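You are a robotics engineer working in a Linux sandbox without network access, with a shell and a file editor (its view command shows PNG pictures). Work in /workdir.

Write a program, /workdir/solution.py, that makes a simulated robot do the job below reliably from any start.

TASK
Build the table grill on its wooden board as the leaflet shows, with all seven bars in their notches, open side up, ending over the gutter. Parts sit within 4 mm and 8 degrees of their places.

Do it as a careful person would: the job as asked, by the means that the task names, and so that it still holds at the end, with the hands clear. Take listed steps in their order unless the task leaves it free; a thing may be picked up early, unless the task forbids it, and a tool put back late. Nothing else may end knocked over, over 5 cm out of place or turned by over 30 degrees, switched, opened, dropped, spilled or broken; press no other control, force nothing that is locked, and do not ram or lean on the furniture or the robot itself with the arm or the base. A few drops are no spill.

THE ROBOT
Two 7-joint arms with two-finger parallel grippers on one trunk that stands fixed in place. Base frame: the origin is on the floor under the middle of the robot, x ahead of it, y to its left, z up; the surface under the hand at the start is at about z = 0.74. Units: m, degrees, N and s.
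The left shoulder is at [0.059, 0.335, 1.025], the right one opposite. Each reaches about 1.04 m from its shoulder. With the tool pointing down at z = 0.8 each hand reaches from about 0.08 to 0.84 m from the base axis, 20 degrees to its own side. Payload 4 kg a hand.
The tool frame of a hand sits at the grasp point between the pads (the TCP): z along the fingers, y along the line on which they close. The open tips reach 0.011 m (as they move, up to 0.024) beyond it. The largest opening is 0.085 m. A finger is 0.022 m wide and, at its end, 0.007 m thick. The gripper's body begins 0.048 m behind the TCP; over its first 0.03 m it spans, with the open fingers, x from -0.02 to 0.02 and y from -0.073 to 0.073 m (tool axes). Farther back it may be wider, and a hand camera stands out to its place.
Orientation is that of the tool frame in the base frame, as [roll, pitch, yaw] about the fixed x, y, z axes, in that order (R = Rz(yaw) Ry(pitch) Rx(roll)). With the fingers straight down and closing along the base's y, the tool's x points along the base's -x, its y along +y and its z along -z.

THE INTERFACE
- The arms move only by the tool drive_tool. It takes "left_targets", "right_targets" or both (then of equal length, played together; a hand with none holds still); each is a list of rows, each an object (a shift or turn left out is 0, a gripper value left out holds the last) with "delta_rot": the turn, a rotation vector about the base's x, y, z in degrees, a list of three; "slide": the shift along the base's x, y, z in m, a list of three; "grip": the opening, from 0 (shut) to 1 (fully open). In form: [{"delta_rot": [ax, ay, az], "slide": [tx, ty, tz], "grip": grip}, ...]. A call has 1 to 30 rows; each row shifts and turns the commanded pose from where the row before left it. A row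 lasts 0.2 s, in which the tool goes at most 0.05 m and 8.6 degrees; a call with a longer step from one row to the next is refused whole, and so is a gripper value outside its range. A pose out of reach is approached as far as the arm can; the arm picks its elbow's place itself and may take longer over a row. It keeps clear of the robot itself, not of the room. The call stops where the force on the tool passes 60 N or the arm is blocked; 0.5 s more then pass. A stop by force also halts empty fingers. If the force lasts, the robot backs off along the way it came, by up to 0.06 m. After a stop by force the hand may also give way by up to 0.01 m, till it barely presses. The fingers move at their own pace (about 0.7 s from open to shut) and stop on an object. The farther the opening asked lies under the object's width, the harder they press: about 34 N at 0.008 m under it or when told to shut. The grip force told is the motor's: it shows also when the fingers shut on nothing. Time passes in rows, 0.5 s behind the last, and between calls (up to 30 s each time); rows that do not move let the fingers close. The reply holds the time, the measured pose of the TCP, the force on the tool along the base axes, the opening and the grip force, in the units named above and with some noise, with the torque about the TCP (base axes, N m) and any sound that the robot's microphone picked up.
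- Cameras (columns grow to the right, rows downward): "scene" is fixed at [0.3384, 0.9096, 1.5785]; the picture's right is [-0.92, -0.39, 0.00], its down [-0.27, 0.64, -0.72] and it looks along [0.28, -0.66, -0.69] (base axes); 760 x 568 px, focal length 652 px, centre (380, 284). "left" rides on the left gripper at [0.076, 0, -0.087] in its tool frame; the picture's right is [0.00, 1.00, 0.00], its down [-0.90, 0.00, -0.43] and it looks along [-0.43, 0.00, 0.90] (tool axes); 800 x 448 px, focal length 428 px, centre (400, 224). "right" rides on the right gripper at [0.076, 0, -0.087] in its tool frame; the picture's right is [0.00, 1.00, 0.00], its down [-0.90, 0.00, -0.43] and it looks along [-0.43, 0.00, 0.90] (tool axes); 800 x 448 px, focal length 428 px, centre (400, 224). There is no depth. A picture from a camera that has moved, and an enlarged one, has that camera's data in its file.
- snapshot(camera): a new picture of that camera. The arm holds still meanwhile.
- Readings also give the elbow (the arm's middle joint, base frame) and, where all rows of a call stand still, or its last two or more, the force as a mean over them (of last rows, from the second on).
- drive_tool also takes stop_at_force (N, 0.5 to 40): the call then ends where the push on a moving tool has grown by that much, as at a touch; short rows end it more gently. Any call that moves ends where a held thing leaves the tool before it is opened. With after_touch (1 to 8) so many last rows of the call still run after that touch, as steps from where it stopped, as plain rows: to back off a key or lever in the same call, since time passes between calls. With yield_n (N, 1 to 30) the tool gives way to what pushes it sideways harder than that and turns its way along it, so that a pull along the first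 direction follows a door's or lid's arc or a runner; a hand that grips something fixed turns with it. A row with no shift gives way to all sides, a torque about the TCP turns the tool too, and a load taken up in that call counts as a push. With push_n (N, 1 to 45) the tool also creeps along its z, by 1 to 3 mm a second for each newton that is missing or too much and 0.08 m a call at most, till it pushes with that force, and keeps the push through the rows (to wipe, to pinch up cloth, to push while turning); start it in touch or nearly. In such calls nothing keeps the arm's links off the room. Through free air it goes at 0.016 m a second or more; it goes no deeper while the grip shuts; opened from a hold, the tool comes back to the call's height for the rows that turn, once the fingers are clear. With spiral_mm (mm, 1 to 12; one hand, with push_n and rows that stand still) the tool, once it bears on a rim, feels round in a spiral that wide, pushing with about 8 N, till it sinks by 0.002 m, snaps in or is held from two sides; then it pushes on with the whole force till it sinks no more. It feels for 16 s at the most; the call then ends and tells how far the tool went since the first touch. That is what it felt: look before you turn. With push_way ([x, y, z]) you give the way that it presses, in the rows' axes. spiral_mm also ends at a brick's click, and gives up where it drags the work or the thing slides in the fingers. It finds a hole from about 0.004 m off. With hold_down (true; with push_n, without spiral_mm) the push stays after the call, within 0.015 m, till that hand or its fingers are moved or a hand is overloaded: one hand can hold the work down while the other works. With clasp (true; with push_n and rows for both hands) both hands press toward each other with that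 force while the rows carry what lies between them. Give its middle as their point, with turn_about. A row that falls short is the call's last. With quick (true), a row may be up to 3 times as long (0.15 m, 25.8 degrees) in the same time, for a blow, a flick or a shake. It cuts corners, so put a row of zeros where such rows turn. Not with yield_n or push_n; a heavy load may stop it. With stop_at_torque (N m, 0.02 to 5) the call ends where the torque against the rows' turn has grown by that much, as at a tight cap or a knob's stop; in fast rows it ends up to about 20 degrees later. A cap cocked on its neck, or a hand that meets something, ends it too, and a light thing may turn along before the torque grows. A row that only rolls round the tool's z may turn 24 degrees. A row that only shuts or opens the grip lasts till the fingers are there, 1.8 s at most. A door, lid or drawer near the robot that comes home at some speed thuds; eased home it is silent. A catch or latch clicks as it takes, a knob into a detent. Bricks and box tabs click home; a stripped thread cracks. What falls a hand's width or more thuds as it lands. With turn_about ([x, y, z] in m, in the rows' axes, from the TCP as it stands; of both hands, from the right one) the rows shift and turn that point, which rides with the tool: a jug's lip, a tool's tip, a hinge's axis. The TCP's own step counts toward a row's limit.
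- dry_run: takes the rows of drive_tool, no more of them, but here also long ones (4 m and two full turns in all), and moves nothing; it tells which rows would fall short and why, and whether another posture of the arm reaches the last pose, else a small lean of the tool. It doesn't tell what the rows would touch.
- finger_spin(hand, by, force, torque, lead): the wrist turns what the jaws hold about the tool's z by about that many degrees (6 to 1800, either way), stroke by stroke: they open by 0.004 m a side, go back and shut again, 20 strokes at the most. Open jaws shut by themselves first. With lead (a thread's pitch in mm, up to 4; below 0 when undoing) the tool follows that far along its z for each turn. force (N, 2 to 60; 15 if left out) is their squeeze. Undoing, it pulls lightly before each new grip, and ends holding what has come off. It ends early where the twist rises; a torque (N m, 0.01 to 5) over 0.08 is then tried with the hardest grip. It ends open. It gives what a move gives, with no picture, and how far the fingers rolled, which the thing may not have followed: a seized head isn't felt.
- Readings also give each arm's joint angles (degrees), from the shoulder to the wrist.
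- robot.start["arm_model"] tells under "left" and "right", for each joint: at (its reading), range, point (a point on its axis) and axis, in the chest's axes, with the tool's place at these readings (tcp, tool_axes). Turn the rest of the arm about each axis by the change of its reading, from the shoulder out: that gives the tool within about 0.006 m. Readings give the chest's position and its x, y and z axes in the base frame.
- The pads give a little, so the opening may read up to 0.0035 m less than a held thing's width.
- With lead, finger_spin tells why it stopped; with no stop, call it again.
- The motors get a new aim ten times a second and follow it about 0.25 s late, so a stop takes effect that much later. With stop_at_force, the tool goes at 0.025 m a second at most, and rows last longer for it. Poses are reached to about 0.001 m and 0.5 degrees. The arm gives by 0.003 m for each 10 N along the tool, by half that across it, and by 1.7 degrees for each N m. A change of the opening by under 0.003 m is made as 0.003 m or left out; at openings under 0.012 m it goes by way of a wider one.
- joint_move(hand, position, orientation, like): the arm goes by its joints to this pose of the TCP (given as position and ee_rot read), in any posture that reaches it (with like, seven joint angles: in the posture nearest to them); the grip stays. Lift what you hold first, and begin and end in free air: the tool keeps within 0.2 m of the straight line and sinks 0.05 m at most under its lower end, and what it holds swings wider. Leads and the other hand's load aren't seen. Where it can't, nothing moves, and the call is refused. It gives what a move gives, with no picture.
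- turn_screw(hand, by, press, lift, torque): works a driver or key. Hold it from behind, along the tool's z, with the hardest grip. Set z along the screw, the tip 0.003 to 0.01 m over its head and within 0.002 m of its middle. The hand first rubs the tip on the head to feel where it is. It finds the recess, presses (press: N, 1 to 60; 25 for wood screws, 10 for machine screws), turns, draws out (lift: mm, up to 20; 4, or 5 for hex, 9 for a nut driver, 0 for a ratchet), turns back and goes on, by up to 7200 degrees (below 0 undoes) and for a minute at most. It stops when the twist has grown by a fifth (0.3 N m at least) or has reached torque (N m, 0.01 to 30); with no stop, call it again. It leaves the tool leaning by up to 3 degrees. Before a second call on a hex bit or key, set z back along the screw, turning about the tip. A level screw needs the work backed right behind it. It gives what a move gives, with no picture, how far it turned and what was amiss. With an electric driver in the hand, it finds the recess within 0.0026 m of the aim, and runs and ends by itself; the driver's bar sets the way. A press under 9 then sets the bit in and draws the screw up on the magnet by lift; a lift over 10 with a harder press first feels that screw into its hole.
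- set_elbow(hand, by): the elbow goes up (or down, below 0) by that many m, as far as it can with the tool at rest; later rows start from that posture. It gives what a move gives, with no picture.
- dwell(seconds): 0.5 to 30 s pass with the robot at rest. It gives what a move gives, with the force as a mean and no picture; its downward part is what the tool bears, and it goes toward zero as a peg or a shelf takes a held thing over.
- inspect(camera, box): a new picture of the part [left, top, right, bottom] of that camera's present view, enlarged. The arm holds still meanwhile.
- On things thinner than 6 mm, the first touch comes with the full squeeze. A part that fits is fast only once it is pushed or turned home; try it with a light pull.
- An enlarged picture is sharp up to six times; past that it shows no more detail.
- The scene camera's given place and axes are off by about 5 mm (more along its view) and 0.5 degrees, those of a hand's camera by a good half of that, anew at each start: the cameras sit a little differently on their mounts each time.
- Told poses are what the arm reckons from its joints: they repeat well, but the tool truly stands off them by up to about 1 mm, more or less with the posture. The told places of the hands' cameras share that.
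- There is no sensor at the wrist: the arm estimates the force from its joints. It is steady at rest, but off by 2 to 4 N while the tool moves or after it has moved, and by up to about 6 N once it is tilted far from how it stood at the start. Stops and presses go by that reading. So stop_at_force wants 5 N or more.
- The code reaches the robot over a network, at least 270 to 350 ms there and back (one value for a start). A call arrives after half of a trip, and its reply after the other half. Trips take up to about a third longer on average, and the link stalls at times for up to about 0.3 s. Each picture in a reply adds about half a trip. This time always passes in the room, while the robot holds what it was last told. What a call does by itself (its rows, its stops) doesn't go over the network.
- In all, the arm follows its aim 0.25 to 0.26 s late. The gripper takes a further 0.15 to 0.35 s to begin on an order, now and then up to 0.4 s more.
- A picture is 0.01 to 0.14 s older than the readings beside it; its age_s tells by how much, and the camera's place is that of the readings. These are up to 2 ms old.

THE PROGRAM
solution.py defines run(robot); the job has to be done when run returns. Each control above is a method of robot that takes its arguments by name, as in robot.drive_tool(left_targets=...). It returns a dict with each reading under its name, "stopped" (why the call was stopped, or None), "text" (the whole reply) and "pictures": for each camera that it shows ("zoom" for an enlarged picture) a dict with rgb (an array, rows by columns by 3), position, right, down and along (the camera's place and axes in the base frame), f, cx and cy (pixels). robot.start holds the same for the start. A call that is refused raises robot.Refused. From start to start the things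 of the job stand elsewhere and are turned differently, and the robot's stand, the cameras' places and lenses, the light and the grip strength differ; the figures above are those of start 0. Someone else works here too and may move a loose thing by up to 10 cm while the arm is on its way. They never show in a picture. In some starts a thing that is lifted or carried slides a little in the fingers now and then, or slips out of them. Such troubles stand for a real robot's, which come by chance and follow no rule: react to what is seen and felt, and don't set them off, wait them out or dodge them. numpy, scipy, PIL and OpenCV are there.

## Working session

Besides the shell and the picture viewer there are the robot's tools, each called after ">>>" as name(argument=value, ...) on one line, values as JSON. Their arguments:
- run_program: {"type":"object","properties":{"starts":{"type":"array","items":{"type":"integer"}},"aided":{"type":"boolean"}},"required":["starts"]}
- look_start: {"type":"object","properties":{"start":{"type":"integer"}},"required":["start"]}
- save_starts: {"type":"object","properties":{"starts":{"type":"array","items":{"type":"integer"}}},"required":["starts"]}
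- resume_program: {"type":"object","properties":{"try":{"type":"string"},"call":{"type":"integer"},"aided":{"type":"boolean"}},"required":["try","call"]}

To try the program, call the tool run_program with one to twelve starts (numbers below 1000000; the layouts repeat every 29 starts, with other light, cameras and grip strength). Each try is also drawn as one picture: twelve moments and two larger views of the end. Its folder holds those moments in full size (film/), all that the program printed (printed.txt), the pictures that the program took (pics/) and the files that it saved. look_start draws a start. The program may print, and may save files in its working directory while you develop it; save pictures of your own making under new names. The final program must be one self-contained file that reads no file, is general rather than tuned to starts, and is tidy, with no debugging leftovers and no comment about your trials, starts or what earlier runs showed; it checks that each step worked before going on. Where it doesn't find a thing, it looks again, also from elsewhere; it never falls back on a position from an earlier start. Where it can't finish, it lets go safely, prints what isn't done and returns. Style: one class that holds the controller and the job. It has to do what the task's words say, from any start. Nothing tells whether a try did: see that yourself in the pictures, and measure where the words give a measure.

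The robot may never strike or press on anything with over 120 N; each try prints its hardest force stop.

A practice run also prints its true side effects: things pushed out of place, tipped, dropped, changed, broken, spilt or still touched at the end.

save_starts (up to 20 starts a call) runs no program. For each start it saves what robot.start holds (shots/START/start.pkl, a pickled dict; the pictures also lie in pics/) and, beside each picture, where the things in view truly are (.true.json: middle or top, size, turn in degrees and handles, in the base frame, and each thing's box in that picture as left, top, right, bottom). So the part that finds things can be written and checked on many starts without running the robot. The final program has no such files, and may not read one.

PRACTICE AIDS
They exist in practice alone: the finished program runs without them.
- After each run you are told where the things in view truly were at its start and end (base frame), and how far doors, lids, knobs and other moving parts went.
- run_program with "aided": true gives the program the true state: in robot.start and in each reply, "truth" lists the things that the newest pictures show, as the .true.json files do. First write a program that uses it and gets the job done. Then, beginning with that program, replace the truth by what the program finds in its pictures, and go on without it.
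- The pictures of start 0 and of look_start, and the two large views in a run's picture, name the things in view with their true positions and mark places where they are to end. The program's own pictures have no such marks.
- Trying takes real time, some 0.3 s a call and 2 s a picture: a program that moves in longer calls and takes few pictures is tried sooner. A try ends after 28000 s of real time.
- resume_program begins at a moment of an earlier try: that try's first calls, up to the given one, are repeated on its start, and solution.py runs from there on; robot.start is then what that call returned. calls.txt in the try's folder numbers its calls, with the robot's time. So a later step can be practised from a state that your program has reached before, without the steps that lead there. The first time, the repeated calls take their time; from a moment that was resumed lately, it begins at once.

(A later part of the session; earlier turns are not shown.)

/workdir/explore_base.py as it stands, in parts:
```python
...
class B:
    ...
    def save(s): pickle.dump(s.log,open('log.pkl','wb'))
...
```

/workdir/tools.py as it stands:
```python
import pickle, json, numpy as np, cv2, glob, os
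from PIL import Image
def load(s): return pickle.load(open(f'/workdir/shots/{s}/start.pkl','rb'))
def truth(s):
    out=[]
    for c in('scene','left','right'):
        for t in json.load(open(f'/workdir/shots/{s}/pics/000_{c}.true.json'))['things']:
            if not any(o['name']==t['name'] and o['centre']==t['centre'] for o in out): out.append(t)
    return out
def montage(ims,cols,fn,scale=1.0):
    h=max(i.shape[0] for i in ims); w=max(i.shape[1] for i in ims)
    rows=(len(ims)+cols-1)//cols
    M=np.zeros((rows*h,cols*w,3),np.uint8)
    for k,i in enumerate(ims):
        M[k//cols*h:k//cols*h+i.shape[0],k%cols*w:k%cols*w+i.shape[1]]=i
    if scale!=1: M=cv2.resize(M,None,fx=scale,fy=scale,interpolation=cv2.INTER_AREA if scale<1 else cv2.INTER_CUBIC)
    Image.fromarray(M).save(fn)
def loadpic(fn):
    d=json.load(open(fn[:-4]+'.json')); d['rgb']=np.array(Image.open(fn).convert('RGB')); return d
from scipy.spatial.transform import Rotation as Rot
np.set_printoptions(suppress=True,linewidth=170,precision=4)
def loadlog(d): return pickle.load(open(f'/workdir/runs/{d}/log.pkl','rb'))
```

```bash
cd /workdir; python3 -c "
from tools import *
L=loadlog('004_start0')
N=np.array([[0,1,0],[-0.9030,0,-0.4297],[-0.4297,0,0.9030]]).T
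for tag,S in L:
    if 'clock' in S: last=S
    for h,P in S.get('pictures',{}).items():
        if h in('left','right'):
            R=Rot.from_euler('xyz',last[h+'_ee_rot'],degrees=True).as_matrix()
            C=np.c_[P['right'],P['down'],P['along']]
            print(tag,h,np.round(R.T@(np.array(P['position'])-last[h+'_position'])*1000,1),np.round(Rot.from_matrix(N.T@R.T@C).as_rotvec(degrees=True),2),P['age_s'],P['position'],P['along'])
        elif h=='zoom' and tag in('boardz','pan0_z'): print('     ',P['position'],P['along'],P['f'],P['cx'],P['cy'])
" 2>&1 | cut -c1-200
```

```text
start right [ 76.5  -0.7 -87. ] [-0.08 -0.09 -0.07] 0.053 [ 0.4342 -0.1861  1.1023] [ 0.4293 -0.0015 -0.9031]
start left [ 75.8  -0.5 -85.3] [-0.03 -0.13 -0.13] 0.043 [0.4364 0.1823 1.095 ] [ 0.4302 -0.003  -0.9027]
board0 left [ 76.8  -0.2 -85.7] [ 0.1  -0.09 -0.06] 0.052 [0.639  0.0483 1.1177] [ 0.0017  0.4298 -0.903 ]
board1 left [ 76.5   0.5 -85.5] [-0.05  0.08 -0.01] 0.036 [0.5708 0.1391 1.1249] [-0.0052 -0.0029 -1.    ]
board2 left [ 76.6   0.6 -86.1] [0.11 0.08 0.03] 0.046 [0.7153 0.1379 1.0581] [-0.4311  0.0018 -0.9023]
board3 left [ 75.9   0.4 -85.7] [-0.18 -0.01  0.02] 0.043 [0.6391 0.2215 1.0897] [ 0.0016 -0.4341 -0.9008]
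board4 left [ 76.3  -0.8 -85.3] [ 0.01 -0.07 -0.11] 0.046 [0.5777 0.0865 1.0904] [ 0.3261  0.2698 -0.906 ]
board5 left [ 76.7  -0.6 -85.7] [0.05 0.02 0.04] 0.03 [0.6967 0.1895 1.0583] [-0.3028 -0.0058 -0.953 ]
board6 left [ 76.4   0.4 -85.5] [-0.07  0.13 -0.01] 0.05 [0.5918 0.1223 1.0341] [-0.0084 -0.0087 -0.9999]
      [0.5918 0.1223 1.034 ] [-0.0087 -0.0087 -0.9999] 1711.9 -316.0 896.0
      [0.5918 0.1224 1.034 ] [-0.0087 -0.0087 -0.9999] 1711.9 -312.0 120.0
      [0.5918 0.1224 1.034 ] [-0.0087 -0.0087 -0.9999] 1711.9 1152.0 896.0
      [0.5918 0.1224 1.034 ] [-0.0086 -0.0087 -0.9999] 1711.9 1144.0 116.0
pan0 left [ 76.1   0.7 -85.6] [ 0.01  0.03 -0.09] 0.043 [0.6522 0.4835 1.0684] [-0.0038  0.0073 -1.    ]
      [0.6522 0.4835 1.0686] [-0.0037  0.0075 -0.9999] 1070.0 617.5 560.0
      [0.6522 0.4835 1.0686] [-0.0037  0.0075 -0.9999] 1070.0 177.5 560.0
      [0.6522 0.4835 1.0686] [-0.0038  0.0074 -0.9999] 1070.0 617.5 112.8
      [0.6522 0.4835 1.0685] [-0.0038  0.0074 -1.    ] 1065.2 181.0 112.0
pan1 left [ 76.7  -0.5 -84.8] [ 0.13  0.04 -0.08] 0.055 [0.6685 0.3463 1.0475] [ 0.1775  0.5517 -0.815 ]
pan2 left [ 76.7   0.3 -85.6] [ 0.01  0.1  -0.  ] 0.042 [0.7899 0.5159 1.0535] [-0.4457 -0.1934 -0.874 ]
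ember0 left [ 75.9   0.5 -85.4] [-0.07  0.15  0.01] 0.036 [0.4546 0.4576 0.9741] [-0.0107 -0.0031 -0.9999]
ember1 left [ 77.6   0.2 -85.1] [-0.08  0.07  0.05] 0.037 [0.6229 0.4669 0.9387] [-0.7113 -0.0379 -0.7018]
leg0 left [ 76.9   0.3 -85.7] [-0.15  0.08  0.06] 0.036 [0.5232 0.373  0.917 ] [-0.5309 -0.6277 -0.5693]
leg1 left [ 77.    0.3 -85.4] [-0.04  0.17 -0.  ] 0.029 [0.5155 0.2657 0.9559] [-0.5833 -0.0092 -0.8122]
cal0 right [ 76.1   1.  -87.6] [ 0.01  0.07 -0.01] 0.033 [ 0.5319 -0.2001  1.1003] [-0.0094  0.002  -0.9999]
cal1 right [ 76.6   0.4 -87.1] [ 0.05  0.   -0.09] 0.031 [ 0.5997 -0.2904  1.0957] [-0.0024  0.4258 -0.9049]
cal2 right [ 76.2   0.3 -87.1] [-0.14 -0.07  0.05] 0.025 [ 0.6005 -0.1175  1.0669] [-0.0004 -0.4334 -0.9012]
cal3 right [ 76.   -0.  -86.8] [-0.07 -0.08 -0.02] 0.049 [ 0.5363 -0.1474  1.0665] [ 0.3324 -0.2766 -0.9017]
cal4 right [ 76.2   0.1 -86.6] [ 0.02  0.16 -0.01] 0.038 [ 0.6754 -0.2015  1.0368] [-0.4278  0.0041 -0.9039]
rack0 right [ 76.    0.2 -87.1] [-0.01  0.15  0.  ] 0.04 [ 0.6682 -0.1933  1.0151] [-0.0077 -0.0061 -1.    ]
rack1 right [ 76.6  -0.2 -86.9] [-0.07 -0.11 -0.04] 0.033 [ 0.5859 -0.1305  0.9752] [ 0.6475 -0.3027 -0.6995]
rack2 right [ 76.9  -0.1 -86.8] [ 0.05  0.02 -0.08] 0.051 [ 0.7251 -0.3617  1.0179] [-0.0353  0.7062 -0.7072]
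bar0 right [ 76.6   0.4 -86.8] [-0.02  0.14 -0.03] 0.044 [ 0.5376 -0.2023  0.9505] [-0.0099 -0.0042 -1.    ]
bar1 right [ 76.1   0.6 -86.5] [-0.03  0.18  0.17] 0.037 [ 0.7529 -0.2006  0.9049] [-0.7544 -0.0139 -0.6563]
gut0 right [ 76.4   0.5 -87. ] [-0.03  0.14  0.03] 0.039 [ 0.7373 -0.0459  0.995 ] [ 0.0737  0.0002 -0.9973]
```

```bash
cd /workdir; cat > devcal.py <<'E'
from tools import *
from scipy.optimize import least_squares
import itertools
NM=np.array([[0,1,0],[-0.9030,0,-0.4297],[-0.4297,0,0.9030]]).T
def views(L):
    V=[]
    for tag,S in L:
        if 'clock' in S: last=S
        for h,P in S.get('pictures',{}).items():
            if h=='scene': continue
            if h!='zoom': hand=h
            C=np.c_[P['right'],P['down'],P['along']]; U,_,Vt=np.linalg.svd(C); C=U@Vt
            V.append(dict(tag=tag,h=hand,zoom=h=='zoom',rgb=P['rgb'],C=C,c=np.array(P['position']),f=P['f'],cx=P['cx'],cy=P['cy'],
              R=Rot.from_euler('xyz',last[hand+'_ee_rot'],degrees=True).as_matrix(),p=np.array(last[hand+'_position']),w=last[hand+'_opening']))
    return V
def cam(v,x,src):
    if src=='cam': C,c=v['C'],v['c']
    else: C,c=v['R']@NM,v['p']+v['R']@[0.076,0,-0.087]
    return C@Rot.from_rotvec(x[3:6]).as_matrix(),c+C@x[:3]
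def matches(V):
    sift=cv2.SIFT_create(contrastThreshold=0.01); F=[]
    for v in V:
        g=cv2.cvtColor(v['rgb'],cv2.COLOR_RGB2GRAY); m=np.full(g.shape,255,np.uint8); m[295:,40:260]=0; m[295:,540:760]=0
        k,d=sift.detectAndCompute(g,m); F.append((np.array([a.pt for a in k])-0.25+0.5,d))
    M=[]
    for i,j in itertools.combinations(range(len(V)),2):
        mm=cv2.BFMatcher().knnMatch(F[i][1],F[j][1],k=2)
        g=[a for a,b in mm if a.distance<0.75*b.distance]
        if len(g)>5 and np.linalg.norm(V[i]['c']-V[j]['c'])>0.03: M.append((i,j,F[i][0][[a.queryIdx for a in g]],F[j][0][[a.trainIdx for a in g]]))
    return M
def rays(v,C,uv): 
    d=np.c_[(uv[:,0]-v['cx'])/v['f'],(uv[:,1]-v['cy'])/v['f'],np.ones(len(uv))]@C.T
    return d/np.linalg.norm(d,axis=1)[:,None]
def tri(V,M,cams):
    out=[]
    for i,j,a,b in M:
        (Ci,ci),(Cj,cj)=cams[i],cams[j]; da,db=rays(V[i],Ci,a),rays(V[j],Cj,b)
        n=np.cross(da,db); nn=np.linalg.norm(n,axis=1); gap=(n@(cj-ci))/nn
        t=np.einsum('ij,ij->i',np.cross(cj-ci,db),n)/nn**2
        X=ci+da*t[:,None]; out.append(np.c_[gap,X,nn])
    return np.vstack(out)
def solve(V,M,src,per=False):
    def cams(x):
        o=[]
        for k,v in enumerate(V):
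            C,c=cam(v,x,src)
            if per: e=x[6+6*k:12+6*k]; C=Rot.from_rotvec(e[3:]).as_matrix()@C; c=c+e[:3]
            o.append((C,c))
        return o
    x=np.zeros(6+(6*len(V) if per else 0))
    for th in(0.012,0.004,0.002,0.0015):
        T=tri(V,M,cams(x)); ok=(abs(T[:,0])<th)&(T[:,3]>0.72)&(T[:,3]<0.85)&(T[:,4]>0.15); pl=ok&(abs(T[:,3]-0.74)<max(th*.8,0.003))
        def res(x):
            T=tri(V,M,cams(x)); r=np.r_[T[ok,0]/0.0004,((T[:,3]-0.74)*T[:,4])[pl]/0.0006]
            r=np.sign(r)*np.sqrt(2*np.log1p(r*r/2))
            return np.r_[r,x[6:]/np.tile([5e-4]*3+[1e-3]*3,len(x)//6-1)] if per else r
        x=least_squares(res,x,x_scale=1e-3).x
    T=tri(V,M,cams(x)); print(src,per,'n',ok.sum(),pl.sum(),'x',np.round(x[:3]*1000,2),np.round(np.degrees(x[3:6]),3),'gap mad',np.median(abs(T[ok,0]))*1480,'z',np.median(T[pl,3]),np.median(abs(T[pl,3]-.74))*1480)
    if per: print(np.round(x[6:].reshape(-1,6)*[1000,1000,1000,57.3,57.3,57.3],2))
    return x,cams(x)
if __name__=='__main__':
    VV=views(loadlog('004_start0')); out={}
    for h in('left','right'):
        V=[v for v in VV if v['h']==h and not v['zoom']]; M=matches(V)
        for src in('cam','tool'): solve(V,M,src)
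        x,cs=solve(V,M,'cam',True)
        for v,(C,c) in zip(V,cs): v['Cc'],v['cc']=C,c
        out[h]=x[:6]
    for v in VV:
        if v['zoom']: v['Cc'],v['cc']=v['C']@l['C'].T@l['Cc'],l['cc']+v['c']-l['c']
        else: l=v
    pickle.dump((VV,out),open('tmp/geo0.pkl','wb'))
E
time python3 devcal.py
```

```text
cam False n 1581 413 x [ 1.32 -1.64  5.05] [ 0.124  0.283 -0.059] gap mad 0.5337553271833535 z 0.7396049923173469 1.4332422885455376
tool False n 1569 409 x [ 1.33 -2.33  5.89] [ 0.083  0.239 -0.046] gap mad 0.5406706455838407 z 0.7404733916568853 1.5301478037272753
cam True n 1603 433 x [ 1.2  -1.76  5.61] [ 0.097  0.355 -0.103] gap mad 0.4221782024680625 z 0.739937506933553 1.2103572010727959
[[-0.03 -0.21  0.03  0.   -0.05 -0.02]
 [ 0.38  0.29  0.22 -0.02 -0.02  0.01]
 [ 0.12  0.66 -0.23 -0.02 -0.02 -0.05]
 [ 0.04  0.41  0.35  0.01  0.01 -0.01]
 [-0.49  0.31  0.02  0.02 -0.01  0.01]
 [-0.28  0.01  0.24 -0.03 -0.07 -0.03]
 [-0.12 -0.15  0.01 -0.02 -0.01  0.03]
 [ 0.21  0.2   0.26  0.05 -0.   -0.01]
 [ 0.19 -0.22 -0.2  -0.04  0.01 -0.09]
 [ 0.01  0.43 -0.54  0.04 -0.03  0.01]
 [-0.05 -0.34  0.18  0.01 -0.02 -0.01]
 [-0.09 -0.37 -0.04 -0.04  0.    0.03]
 [ 0.29 -0.11  0.17 -0.02 -0.01  0.01]
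 [ 0.06 -0.39  0.1   0.03 -0.    0.02]
 [-0.22 -0.51 -0.12  0.02  0.02  0.07]]
cam False n 1405 852 x [-0.2  -2.52  4.19] [ 0.072 -0.162  0.055] gap mad 0.5365839366270108 z 0.7394885719388352 1.3318694969751355
tool False n 1391 832 x [ 0.05 -3.35  3.47] [-0.056 -0.192  0.076] gap mad 0.5972305904568996 z 0.7396367256597116 1.2823936836223582
cam True n 1411 857 x [-0.04 -2.47  4.65] [ 0.068 -0.172  0.012] gap mad 0.42987834949051346 z 0.7399890938947786 0.8566405501751317
[[ 0.21 -0.12 -0.42  0.05 -0.02 -0.02]
 [ 0.31  0.17 -0.04 -0.01 -0.03 -0.01]
 [-0.13  0.09  0.06 -0.   -0.03  0.01]
 [-0.06 -0.01 -0.33  0.03  0.   -0.01]
 [-0.13 -0.19 -0.22  0.02 -0.02 -0.02]
 [ 0.03  0.04  0.26  0.01 -0.    0.04]
 [ 0.14  0.31  0.12 -0.01 -0.01  0.02]
 [-0.03  0.13 -0.05 -0.01  0.02 -0.03]
 [-0.26  0.02  0.37  0.05  0.03  0.02]
 [ 0.47 -0.04  0.3   0.03 -0.01 -0.04]
 [-0.03 -0.17  0.28  0.04  0.    0.02]
 [-0.52 -0.24 -0.14 -0.    0.01  0.01]]
real	1m43.895s
user	1m55.549s
sys	0m0.722s
```

```bash
cd /workdir; cat >> tools.py <<'E'
def gam(i,g=0.5): return (255*(i/255.)**g).astype(np.uint8)
E
python3 -c "
from tools import *
VV,_=pickle.load(open('tmp/geo0.pkl','rb'))
for i,v in enumerate(VV): print(i,v['tag'],end='; ')
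montage([gam(v['rgb'],.45) for v in VV if v['tag']=='pan1_z']+[gam(v['rgb'],.45) for v in VV if v['tag']=='pan0_z'][:2],2,'tmp/m1.png')
montage([gam(v['rgb'],.8) for v in VV if v['tag'] in('leg0_z','bar1_z','rack1_z')]+[v['rgb'] for v in VV if v['tag']=='ember1_z'][:1],2,'tmp/m2.png')
"
```

```text
0 start; 1 start; 2 board0; 3 board1; 4 board2; 5 board3; 6 board4; 7 board5; 8 board6; 9 boardz; 10 boardz; 11 boardz; 12 boardz; 13 pan0; 14 pan0_z; 15 pan0_z; 16 pan0_z; 17 pan0_z; 18 pan1; 19 pan1_z; 20 pan1_z; 21 pan1_z; 22 pan1_z; 23 pan2; 24 pan2_z; 25 pan2_z; 26 pan2_z; 27 pan2_z; 28 ember0; 29 ember0_z; 30 ember0_z; 31 ember1; 32 ember1_z; 33 ember1_z; 34 leg0; 35 leg0_z; 36 leg1; 37 leg1_z; 38 cal0; 39 cal1; 40 cal2; 41 cal3; 42 cal4; 43 rack0; 44 rack0_z; 45 rack0_z; 46 rack0_z; 47 rack1; 48 rack1_z; 49 rack1_z; 50 rack1_z; 51 rack2; 52 rack2_z; 53 rack2_z; 54 bar0; 55 bar0_z; 56 bar0_z; 57 bar1; 58 bar1_z; 59 gut0; 60 gut0_z; 61 gut0_z; 
```

View /workdir/tmp/m1.png

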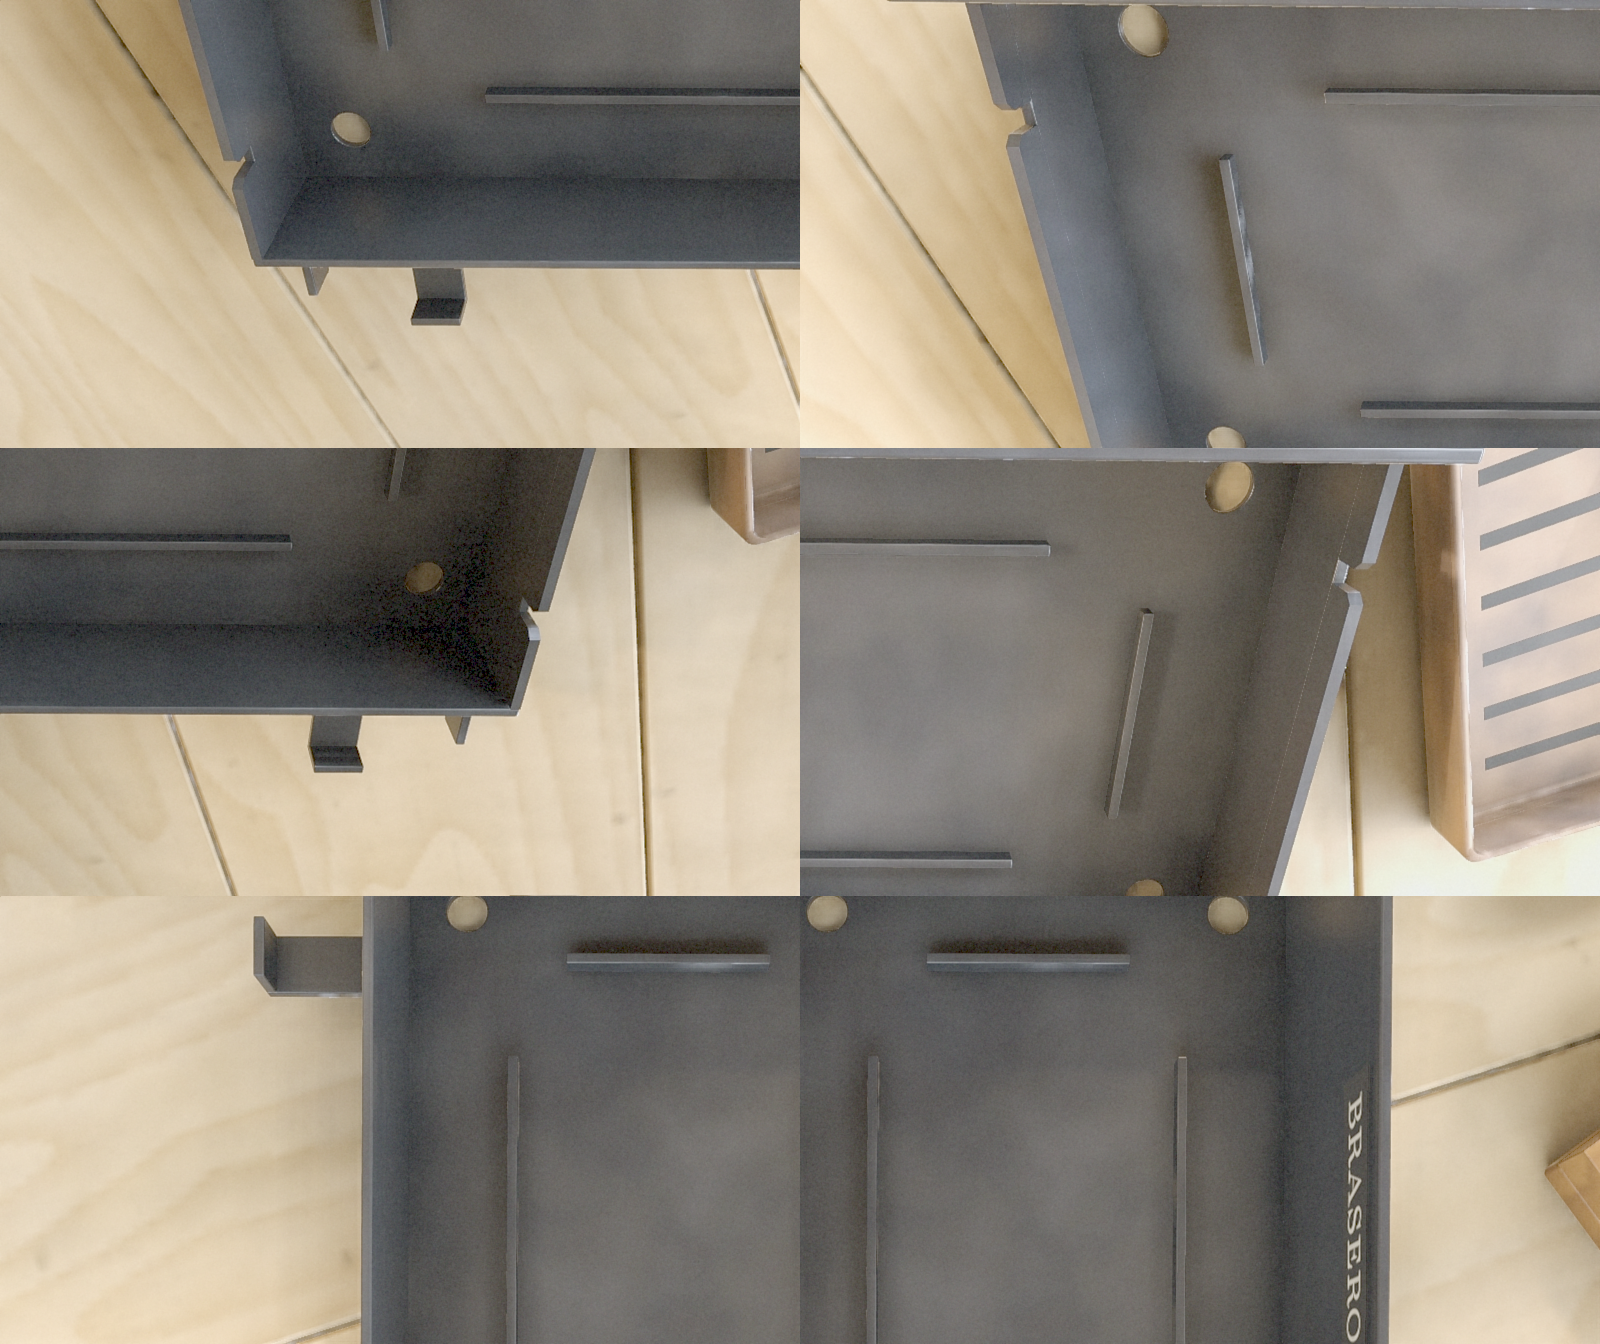

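View /workdir/tmp/m2.png

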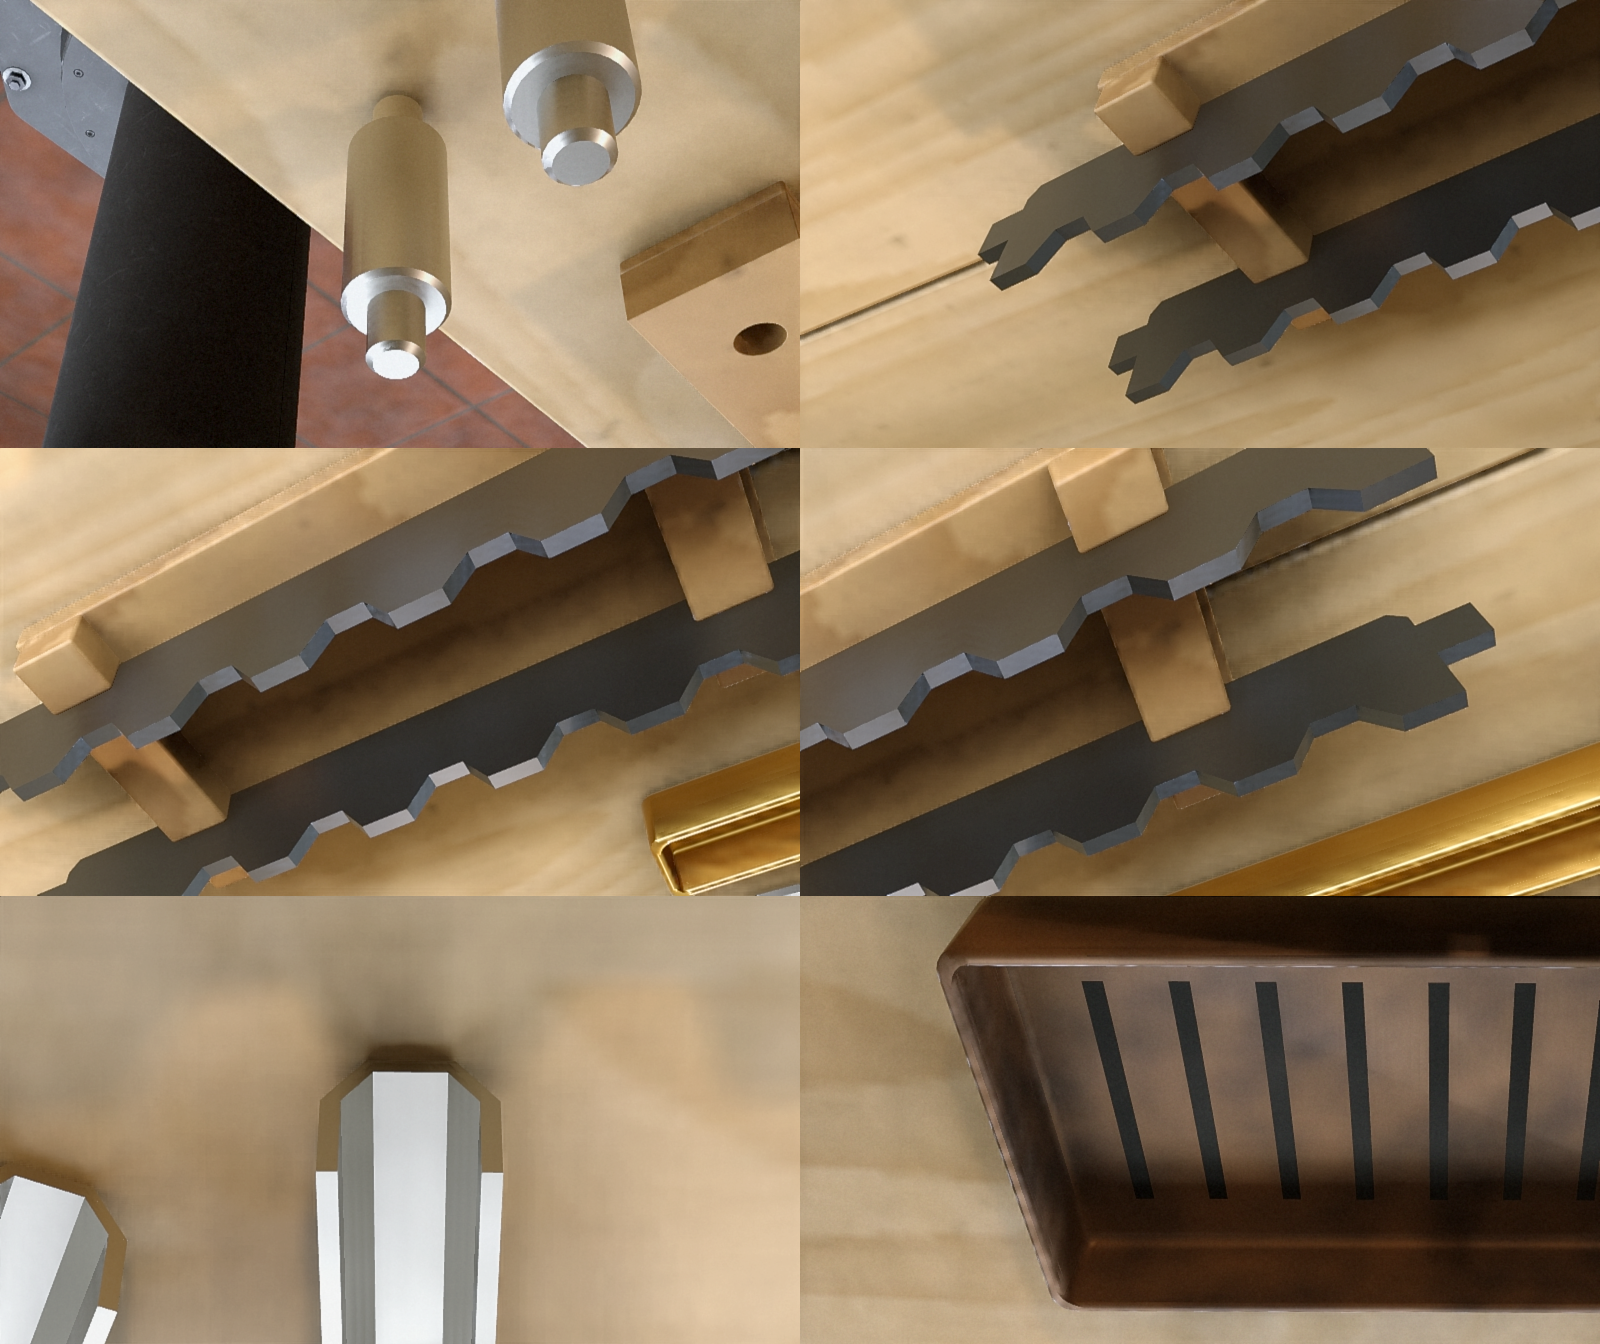

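```bash
cd /workdir; cat > rect.py <<'E'
from tools import *
def Rz(a): return Rot.from_euler('z',a,degrees=True).as_matrix()
def rect(vs,o,ex,ey,xr,yr,ppm=5,grid=10,g=0.6):
    xs=np.arange(xr[0],xr[1],1/ppm); ys=np.arange(yr[1],yr[0],-1/ppm)
    X=np.array(o)+(xs[None,:,None]*np.array(ex)+ys[:,None,None]*np.array(ey))/1000
    out=np.zeros(X.shape[:2]+(3,),np.uint8)
    for v in vs:
        d=(X-v['cc'])@v['Cc']; u=(v['cx']+v['f']*d[...,0]/d[...,2]-.5).astype('f4'); w=(v['cy']+v['f']*d[...,1]/d[...,2]-.5).astype('f4')
        im=cv2.remap(v['rgb'],u,w,cv2.INTER_CUBIC); ok=(u>0)&(u<799)&(w>0)&(w<447); out[ok]=im[ok]
    out=gam(out,g); o2=out.copy()
    for x in range(int(np.ceil(xr[0]/grid))*grid,int(xr[1]),grid):
        c=int(round((x-xr[0])*ppm)); cv2.line(o2,(c,0),(c,out.shape[0]),(0,255,255),1)
    for y in range(int(np.ceil(yr[0]/grid))*grid,int(yr[1]),grid):
        c=int(round((yr[1]-y)*ppm)); cv2.line(o2,(0,c),(out.shape[1],c),(0,255,255),1)
    out=cv2.addWeighted(out,.75,o2,.25,0)
    for x in range(int(np.ceil(xr[0]/grid))*grid,int(xr[1]),grid):
        cv2.putText(out,str(x),(int((x-xr[0])*ppm)-8,12),0,.38,(255,0,0),1)
    for y in range(int(np.ceil(yr[0]/grid))*grid,int(yr[1]),grid):
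        cv2.putText(out,str(y),(0,int((yr[1]-y)*ppm)+4),0,.38,(255,0,0),1)
    return out
def vstack(ims,fn):
    w=max(i.shape[1] for i in ims); Image.fromarray(np.vstack([np.pad(i,((0,4),(0,w-i.shape[1]),(0,0))) for i in ims])).save(fn)
VV,_=pickle.load(open('tmp/geo0.pkl','rb'))
E
python3 -c "
from rect import *
R=Rz(-87); c=np.array([0.692,-0.192,0.748])
a=rect(VV[47:51],c-R[:,1]*0.002,R[:,0],[0,0,1],(-140,140),(-10,45),6)
c=np.array([0.74,-0.1895,0.748])
b=rect(VV[47:51],c-R[:,1]*0.002,R[:,0],[0,0,1],(-140,140),(-10,45),6)
d=rect(VV[43:47],[0.716,-0.1908,0.766],R[:,0],R[:,1],(-140,140),(-55,55),6)
vstack([a,b,d],'tmp/m1.png')
R=Rz(162); c=np.array([0.707,0.467,0.74])
a=rect(VV[13:18],c+[0,0,0.05],R[:,0],R[:,1],(-135,135),(-105,105),6,g=.45)
vstack([a],'tmp/m2.png')
"
```

```text
(no output)
```

View /workdir/tmp/m1.png

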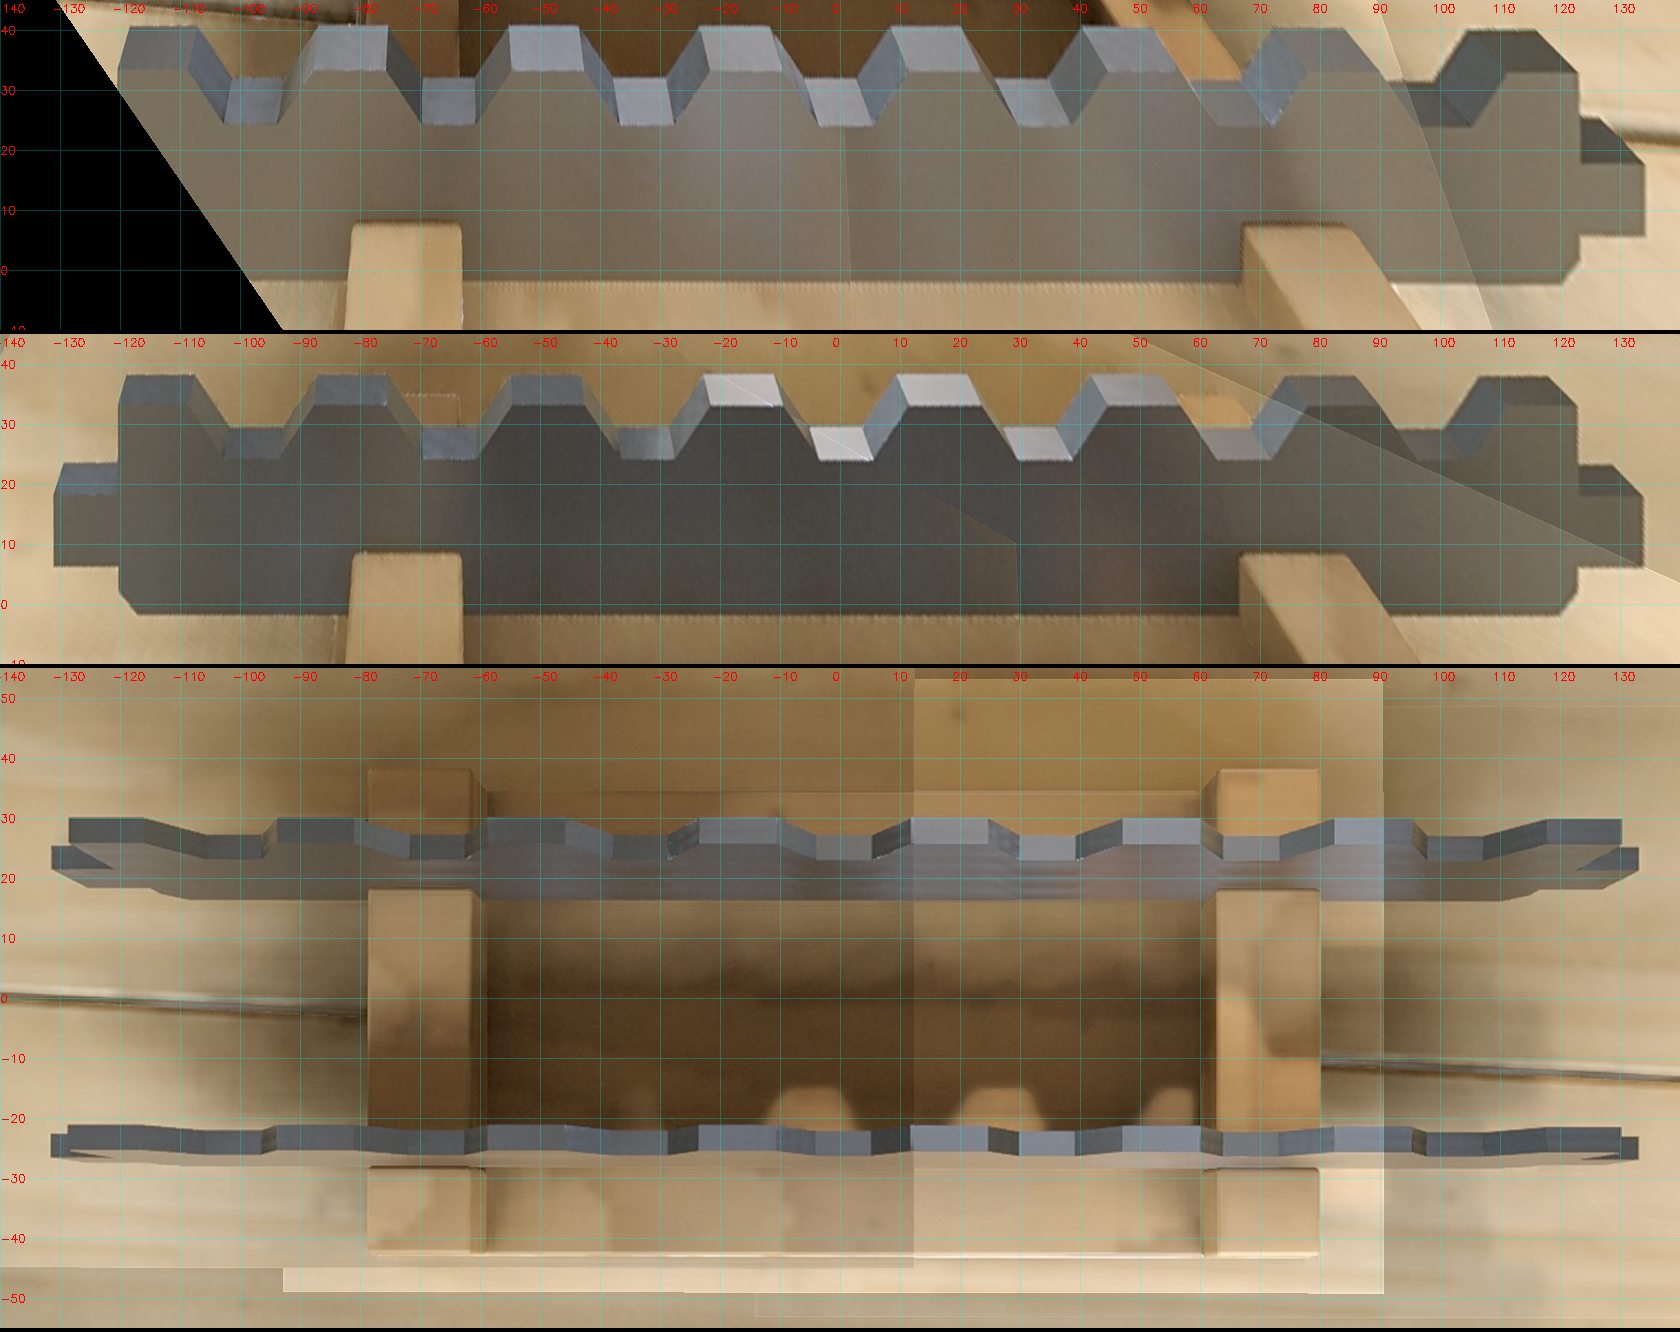

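```bash
cd /workdir; python3 -c "
from rect import *
R=Rz(162); c=np.array([0.707,0.467,0.74])
a=rect(VV[13:18],c+[0,0,0.05],R[:,0],R[:,1],(-135,135),(-105,105),3.6,g=.45)
b=rect(VV[13:18],c+[0,0,0.002],R[:,0],R[:,1],(-135,135),(-105,105),3.6,g=.45)
a2=rect(VV[18:23],c+[0,0,0.05],R[:,0],R[:,1],(-135,135),(-105,105),3.6,g=.45)
b2=rect(VV[23:28],c+[0,0,0.05],R[:,0],R[:,1],(-135,135),(-105,105),3.6,g=.45)
montage([a,b,a2,b2],2,'tmp/m2.png')
"
```

```text
(no output)
```

View /workdir/tmp/m2.png

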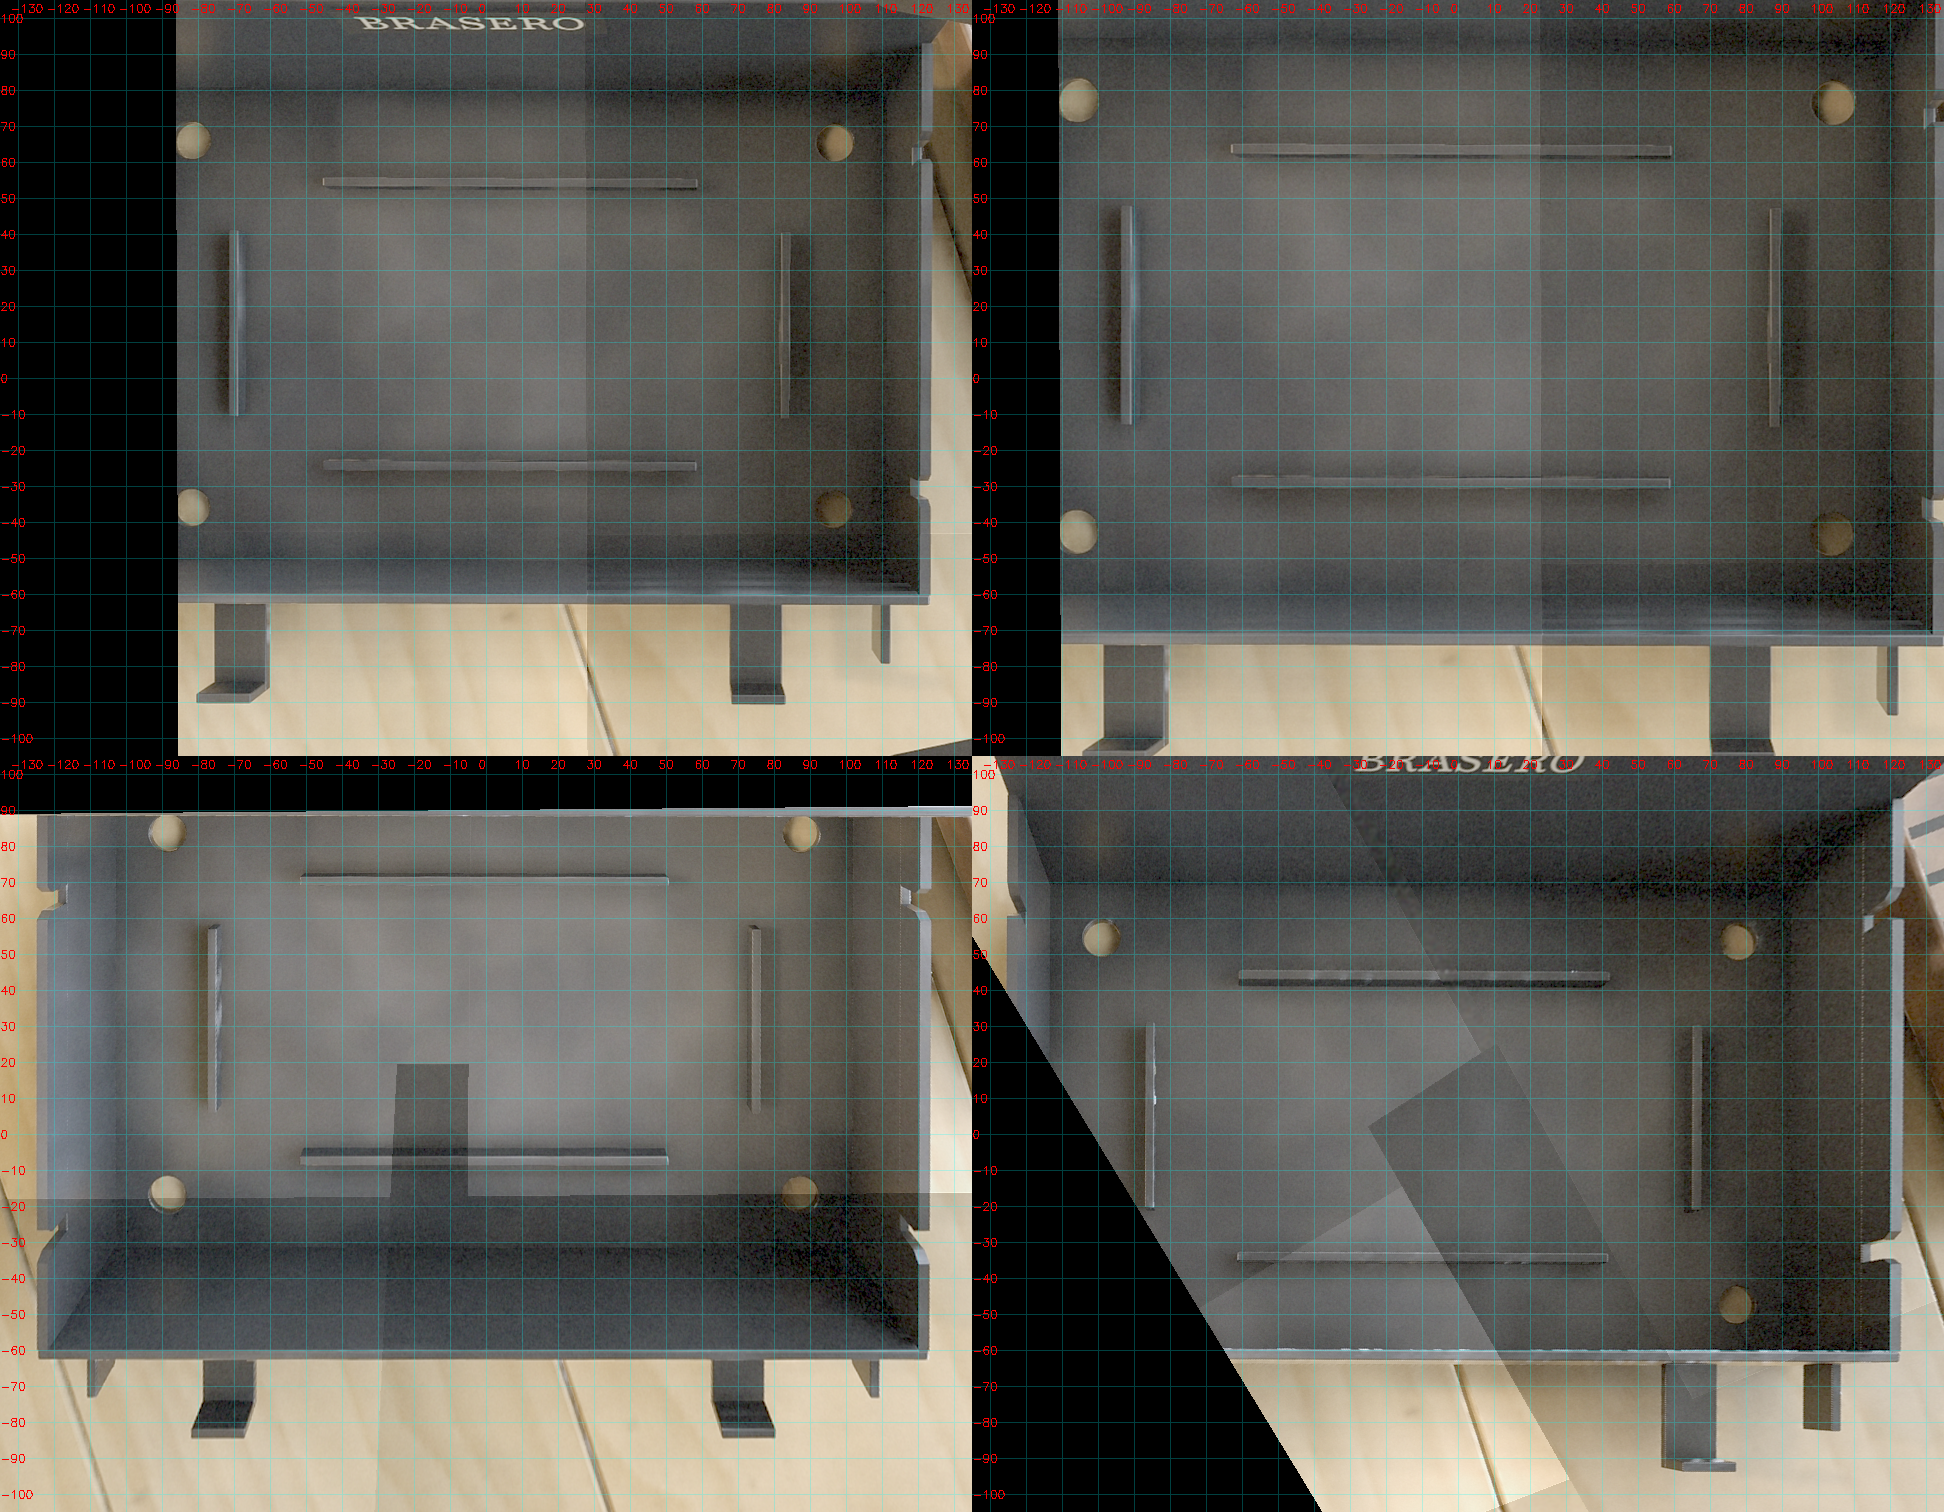

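```bash
cd /workdir; python3 -c "
from rect import *
R=Rz(-89); c=np.array([0.555,-0.202,0.74])
a=rect(VV[58:59],c+R[:,1]*0.082,R[:,0],[0,0,1],(-14,14),(-6,22),14,2)
v=VV[35]; c=np.array([0.431,0.265,0.74]); d=c-v['cc']; d[2]=0; d/=np.linalg.norm(d)
b=rect([v],c,np.cross(d,[0,0,1]),[0,0,1],(-16,16),(-6,72),9,4)
R=Rz(162); c=np.array([0.707,0.467,0.74])+R[:,1]*0.016
s=rect(VV[23:28],c+R[:,0]*0.122,R[:,1],[0,0,1],(-90,90),(-5,85),6,5,g=.45)
R=Rz(-87); c=np.array([0.496,0.46,0.74])
e=rect(VV[28:31],c+[0,0,.023],R[:,0],R[:,1],(-95,95),(-50,50),4,g=.6)
e2=rect(VV[28:31],c+[0,0,.002],R[:,0],R[:,1],(-95,95),(-50,50),4,g=.6)
R=Rz(-88); c=np.array([0.806,-0.043,0.74])
g=rect(VV[59:62],c+[0,0,.019],R[:,0],R[:,1],(-120,120),(-25,25),6.5,5,g=.6)
H=702
row=np.hstack([np.pad(i,((0,H-i.shape[0]),(0,4),(0,0))) for i in (a,b,s)])
vstack([row,np.hstack([e,e2]),g],'tmp/m1.png')
"
```

```text
(no output)
```

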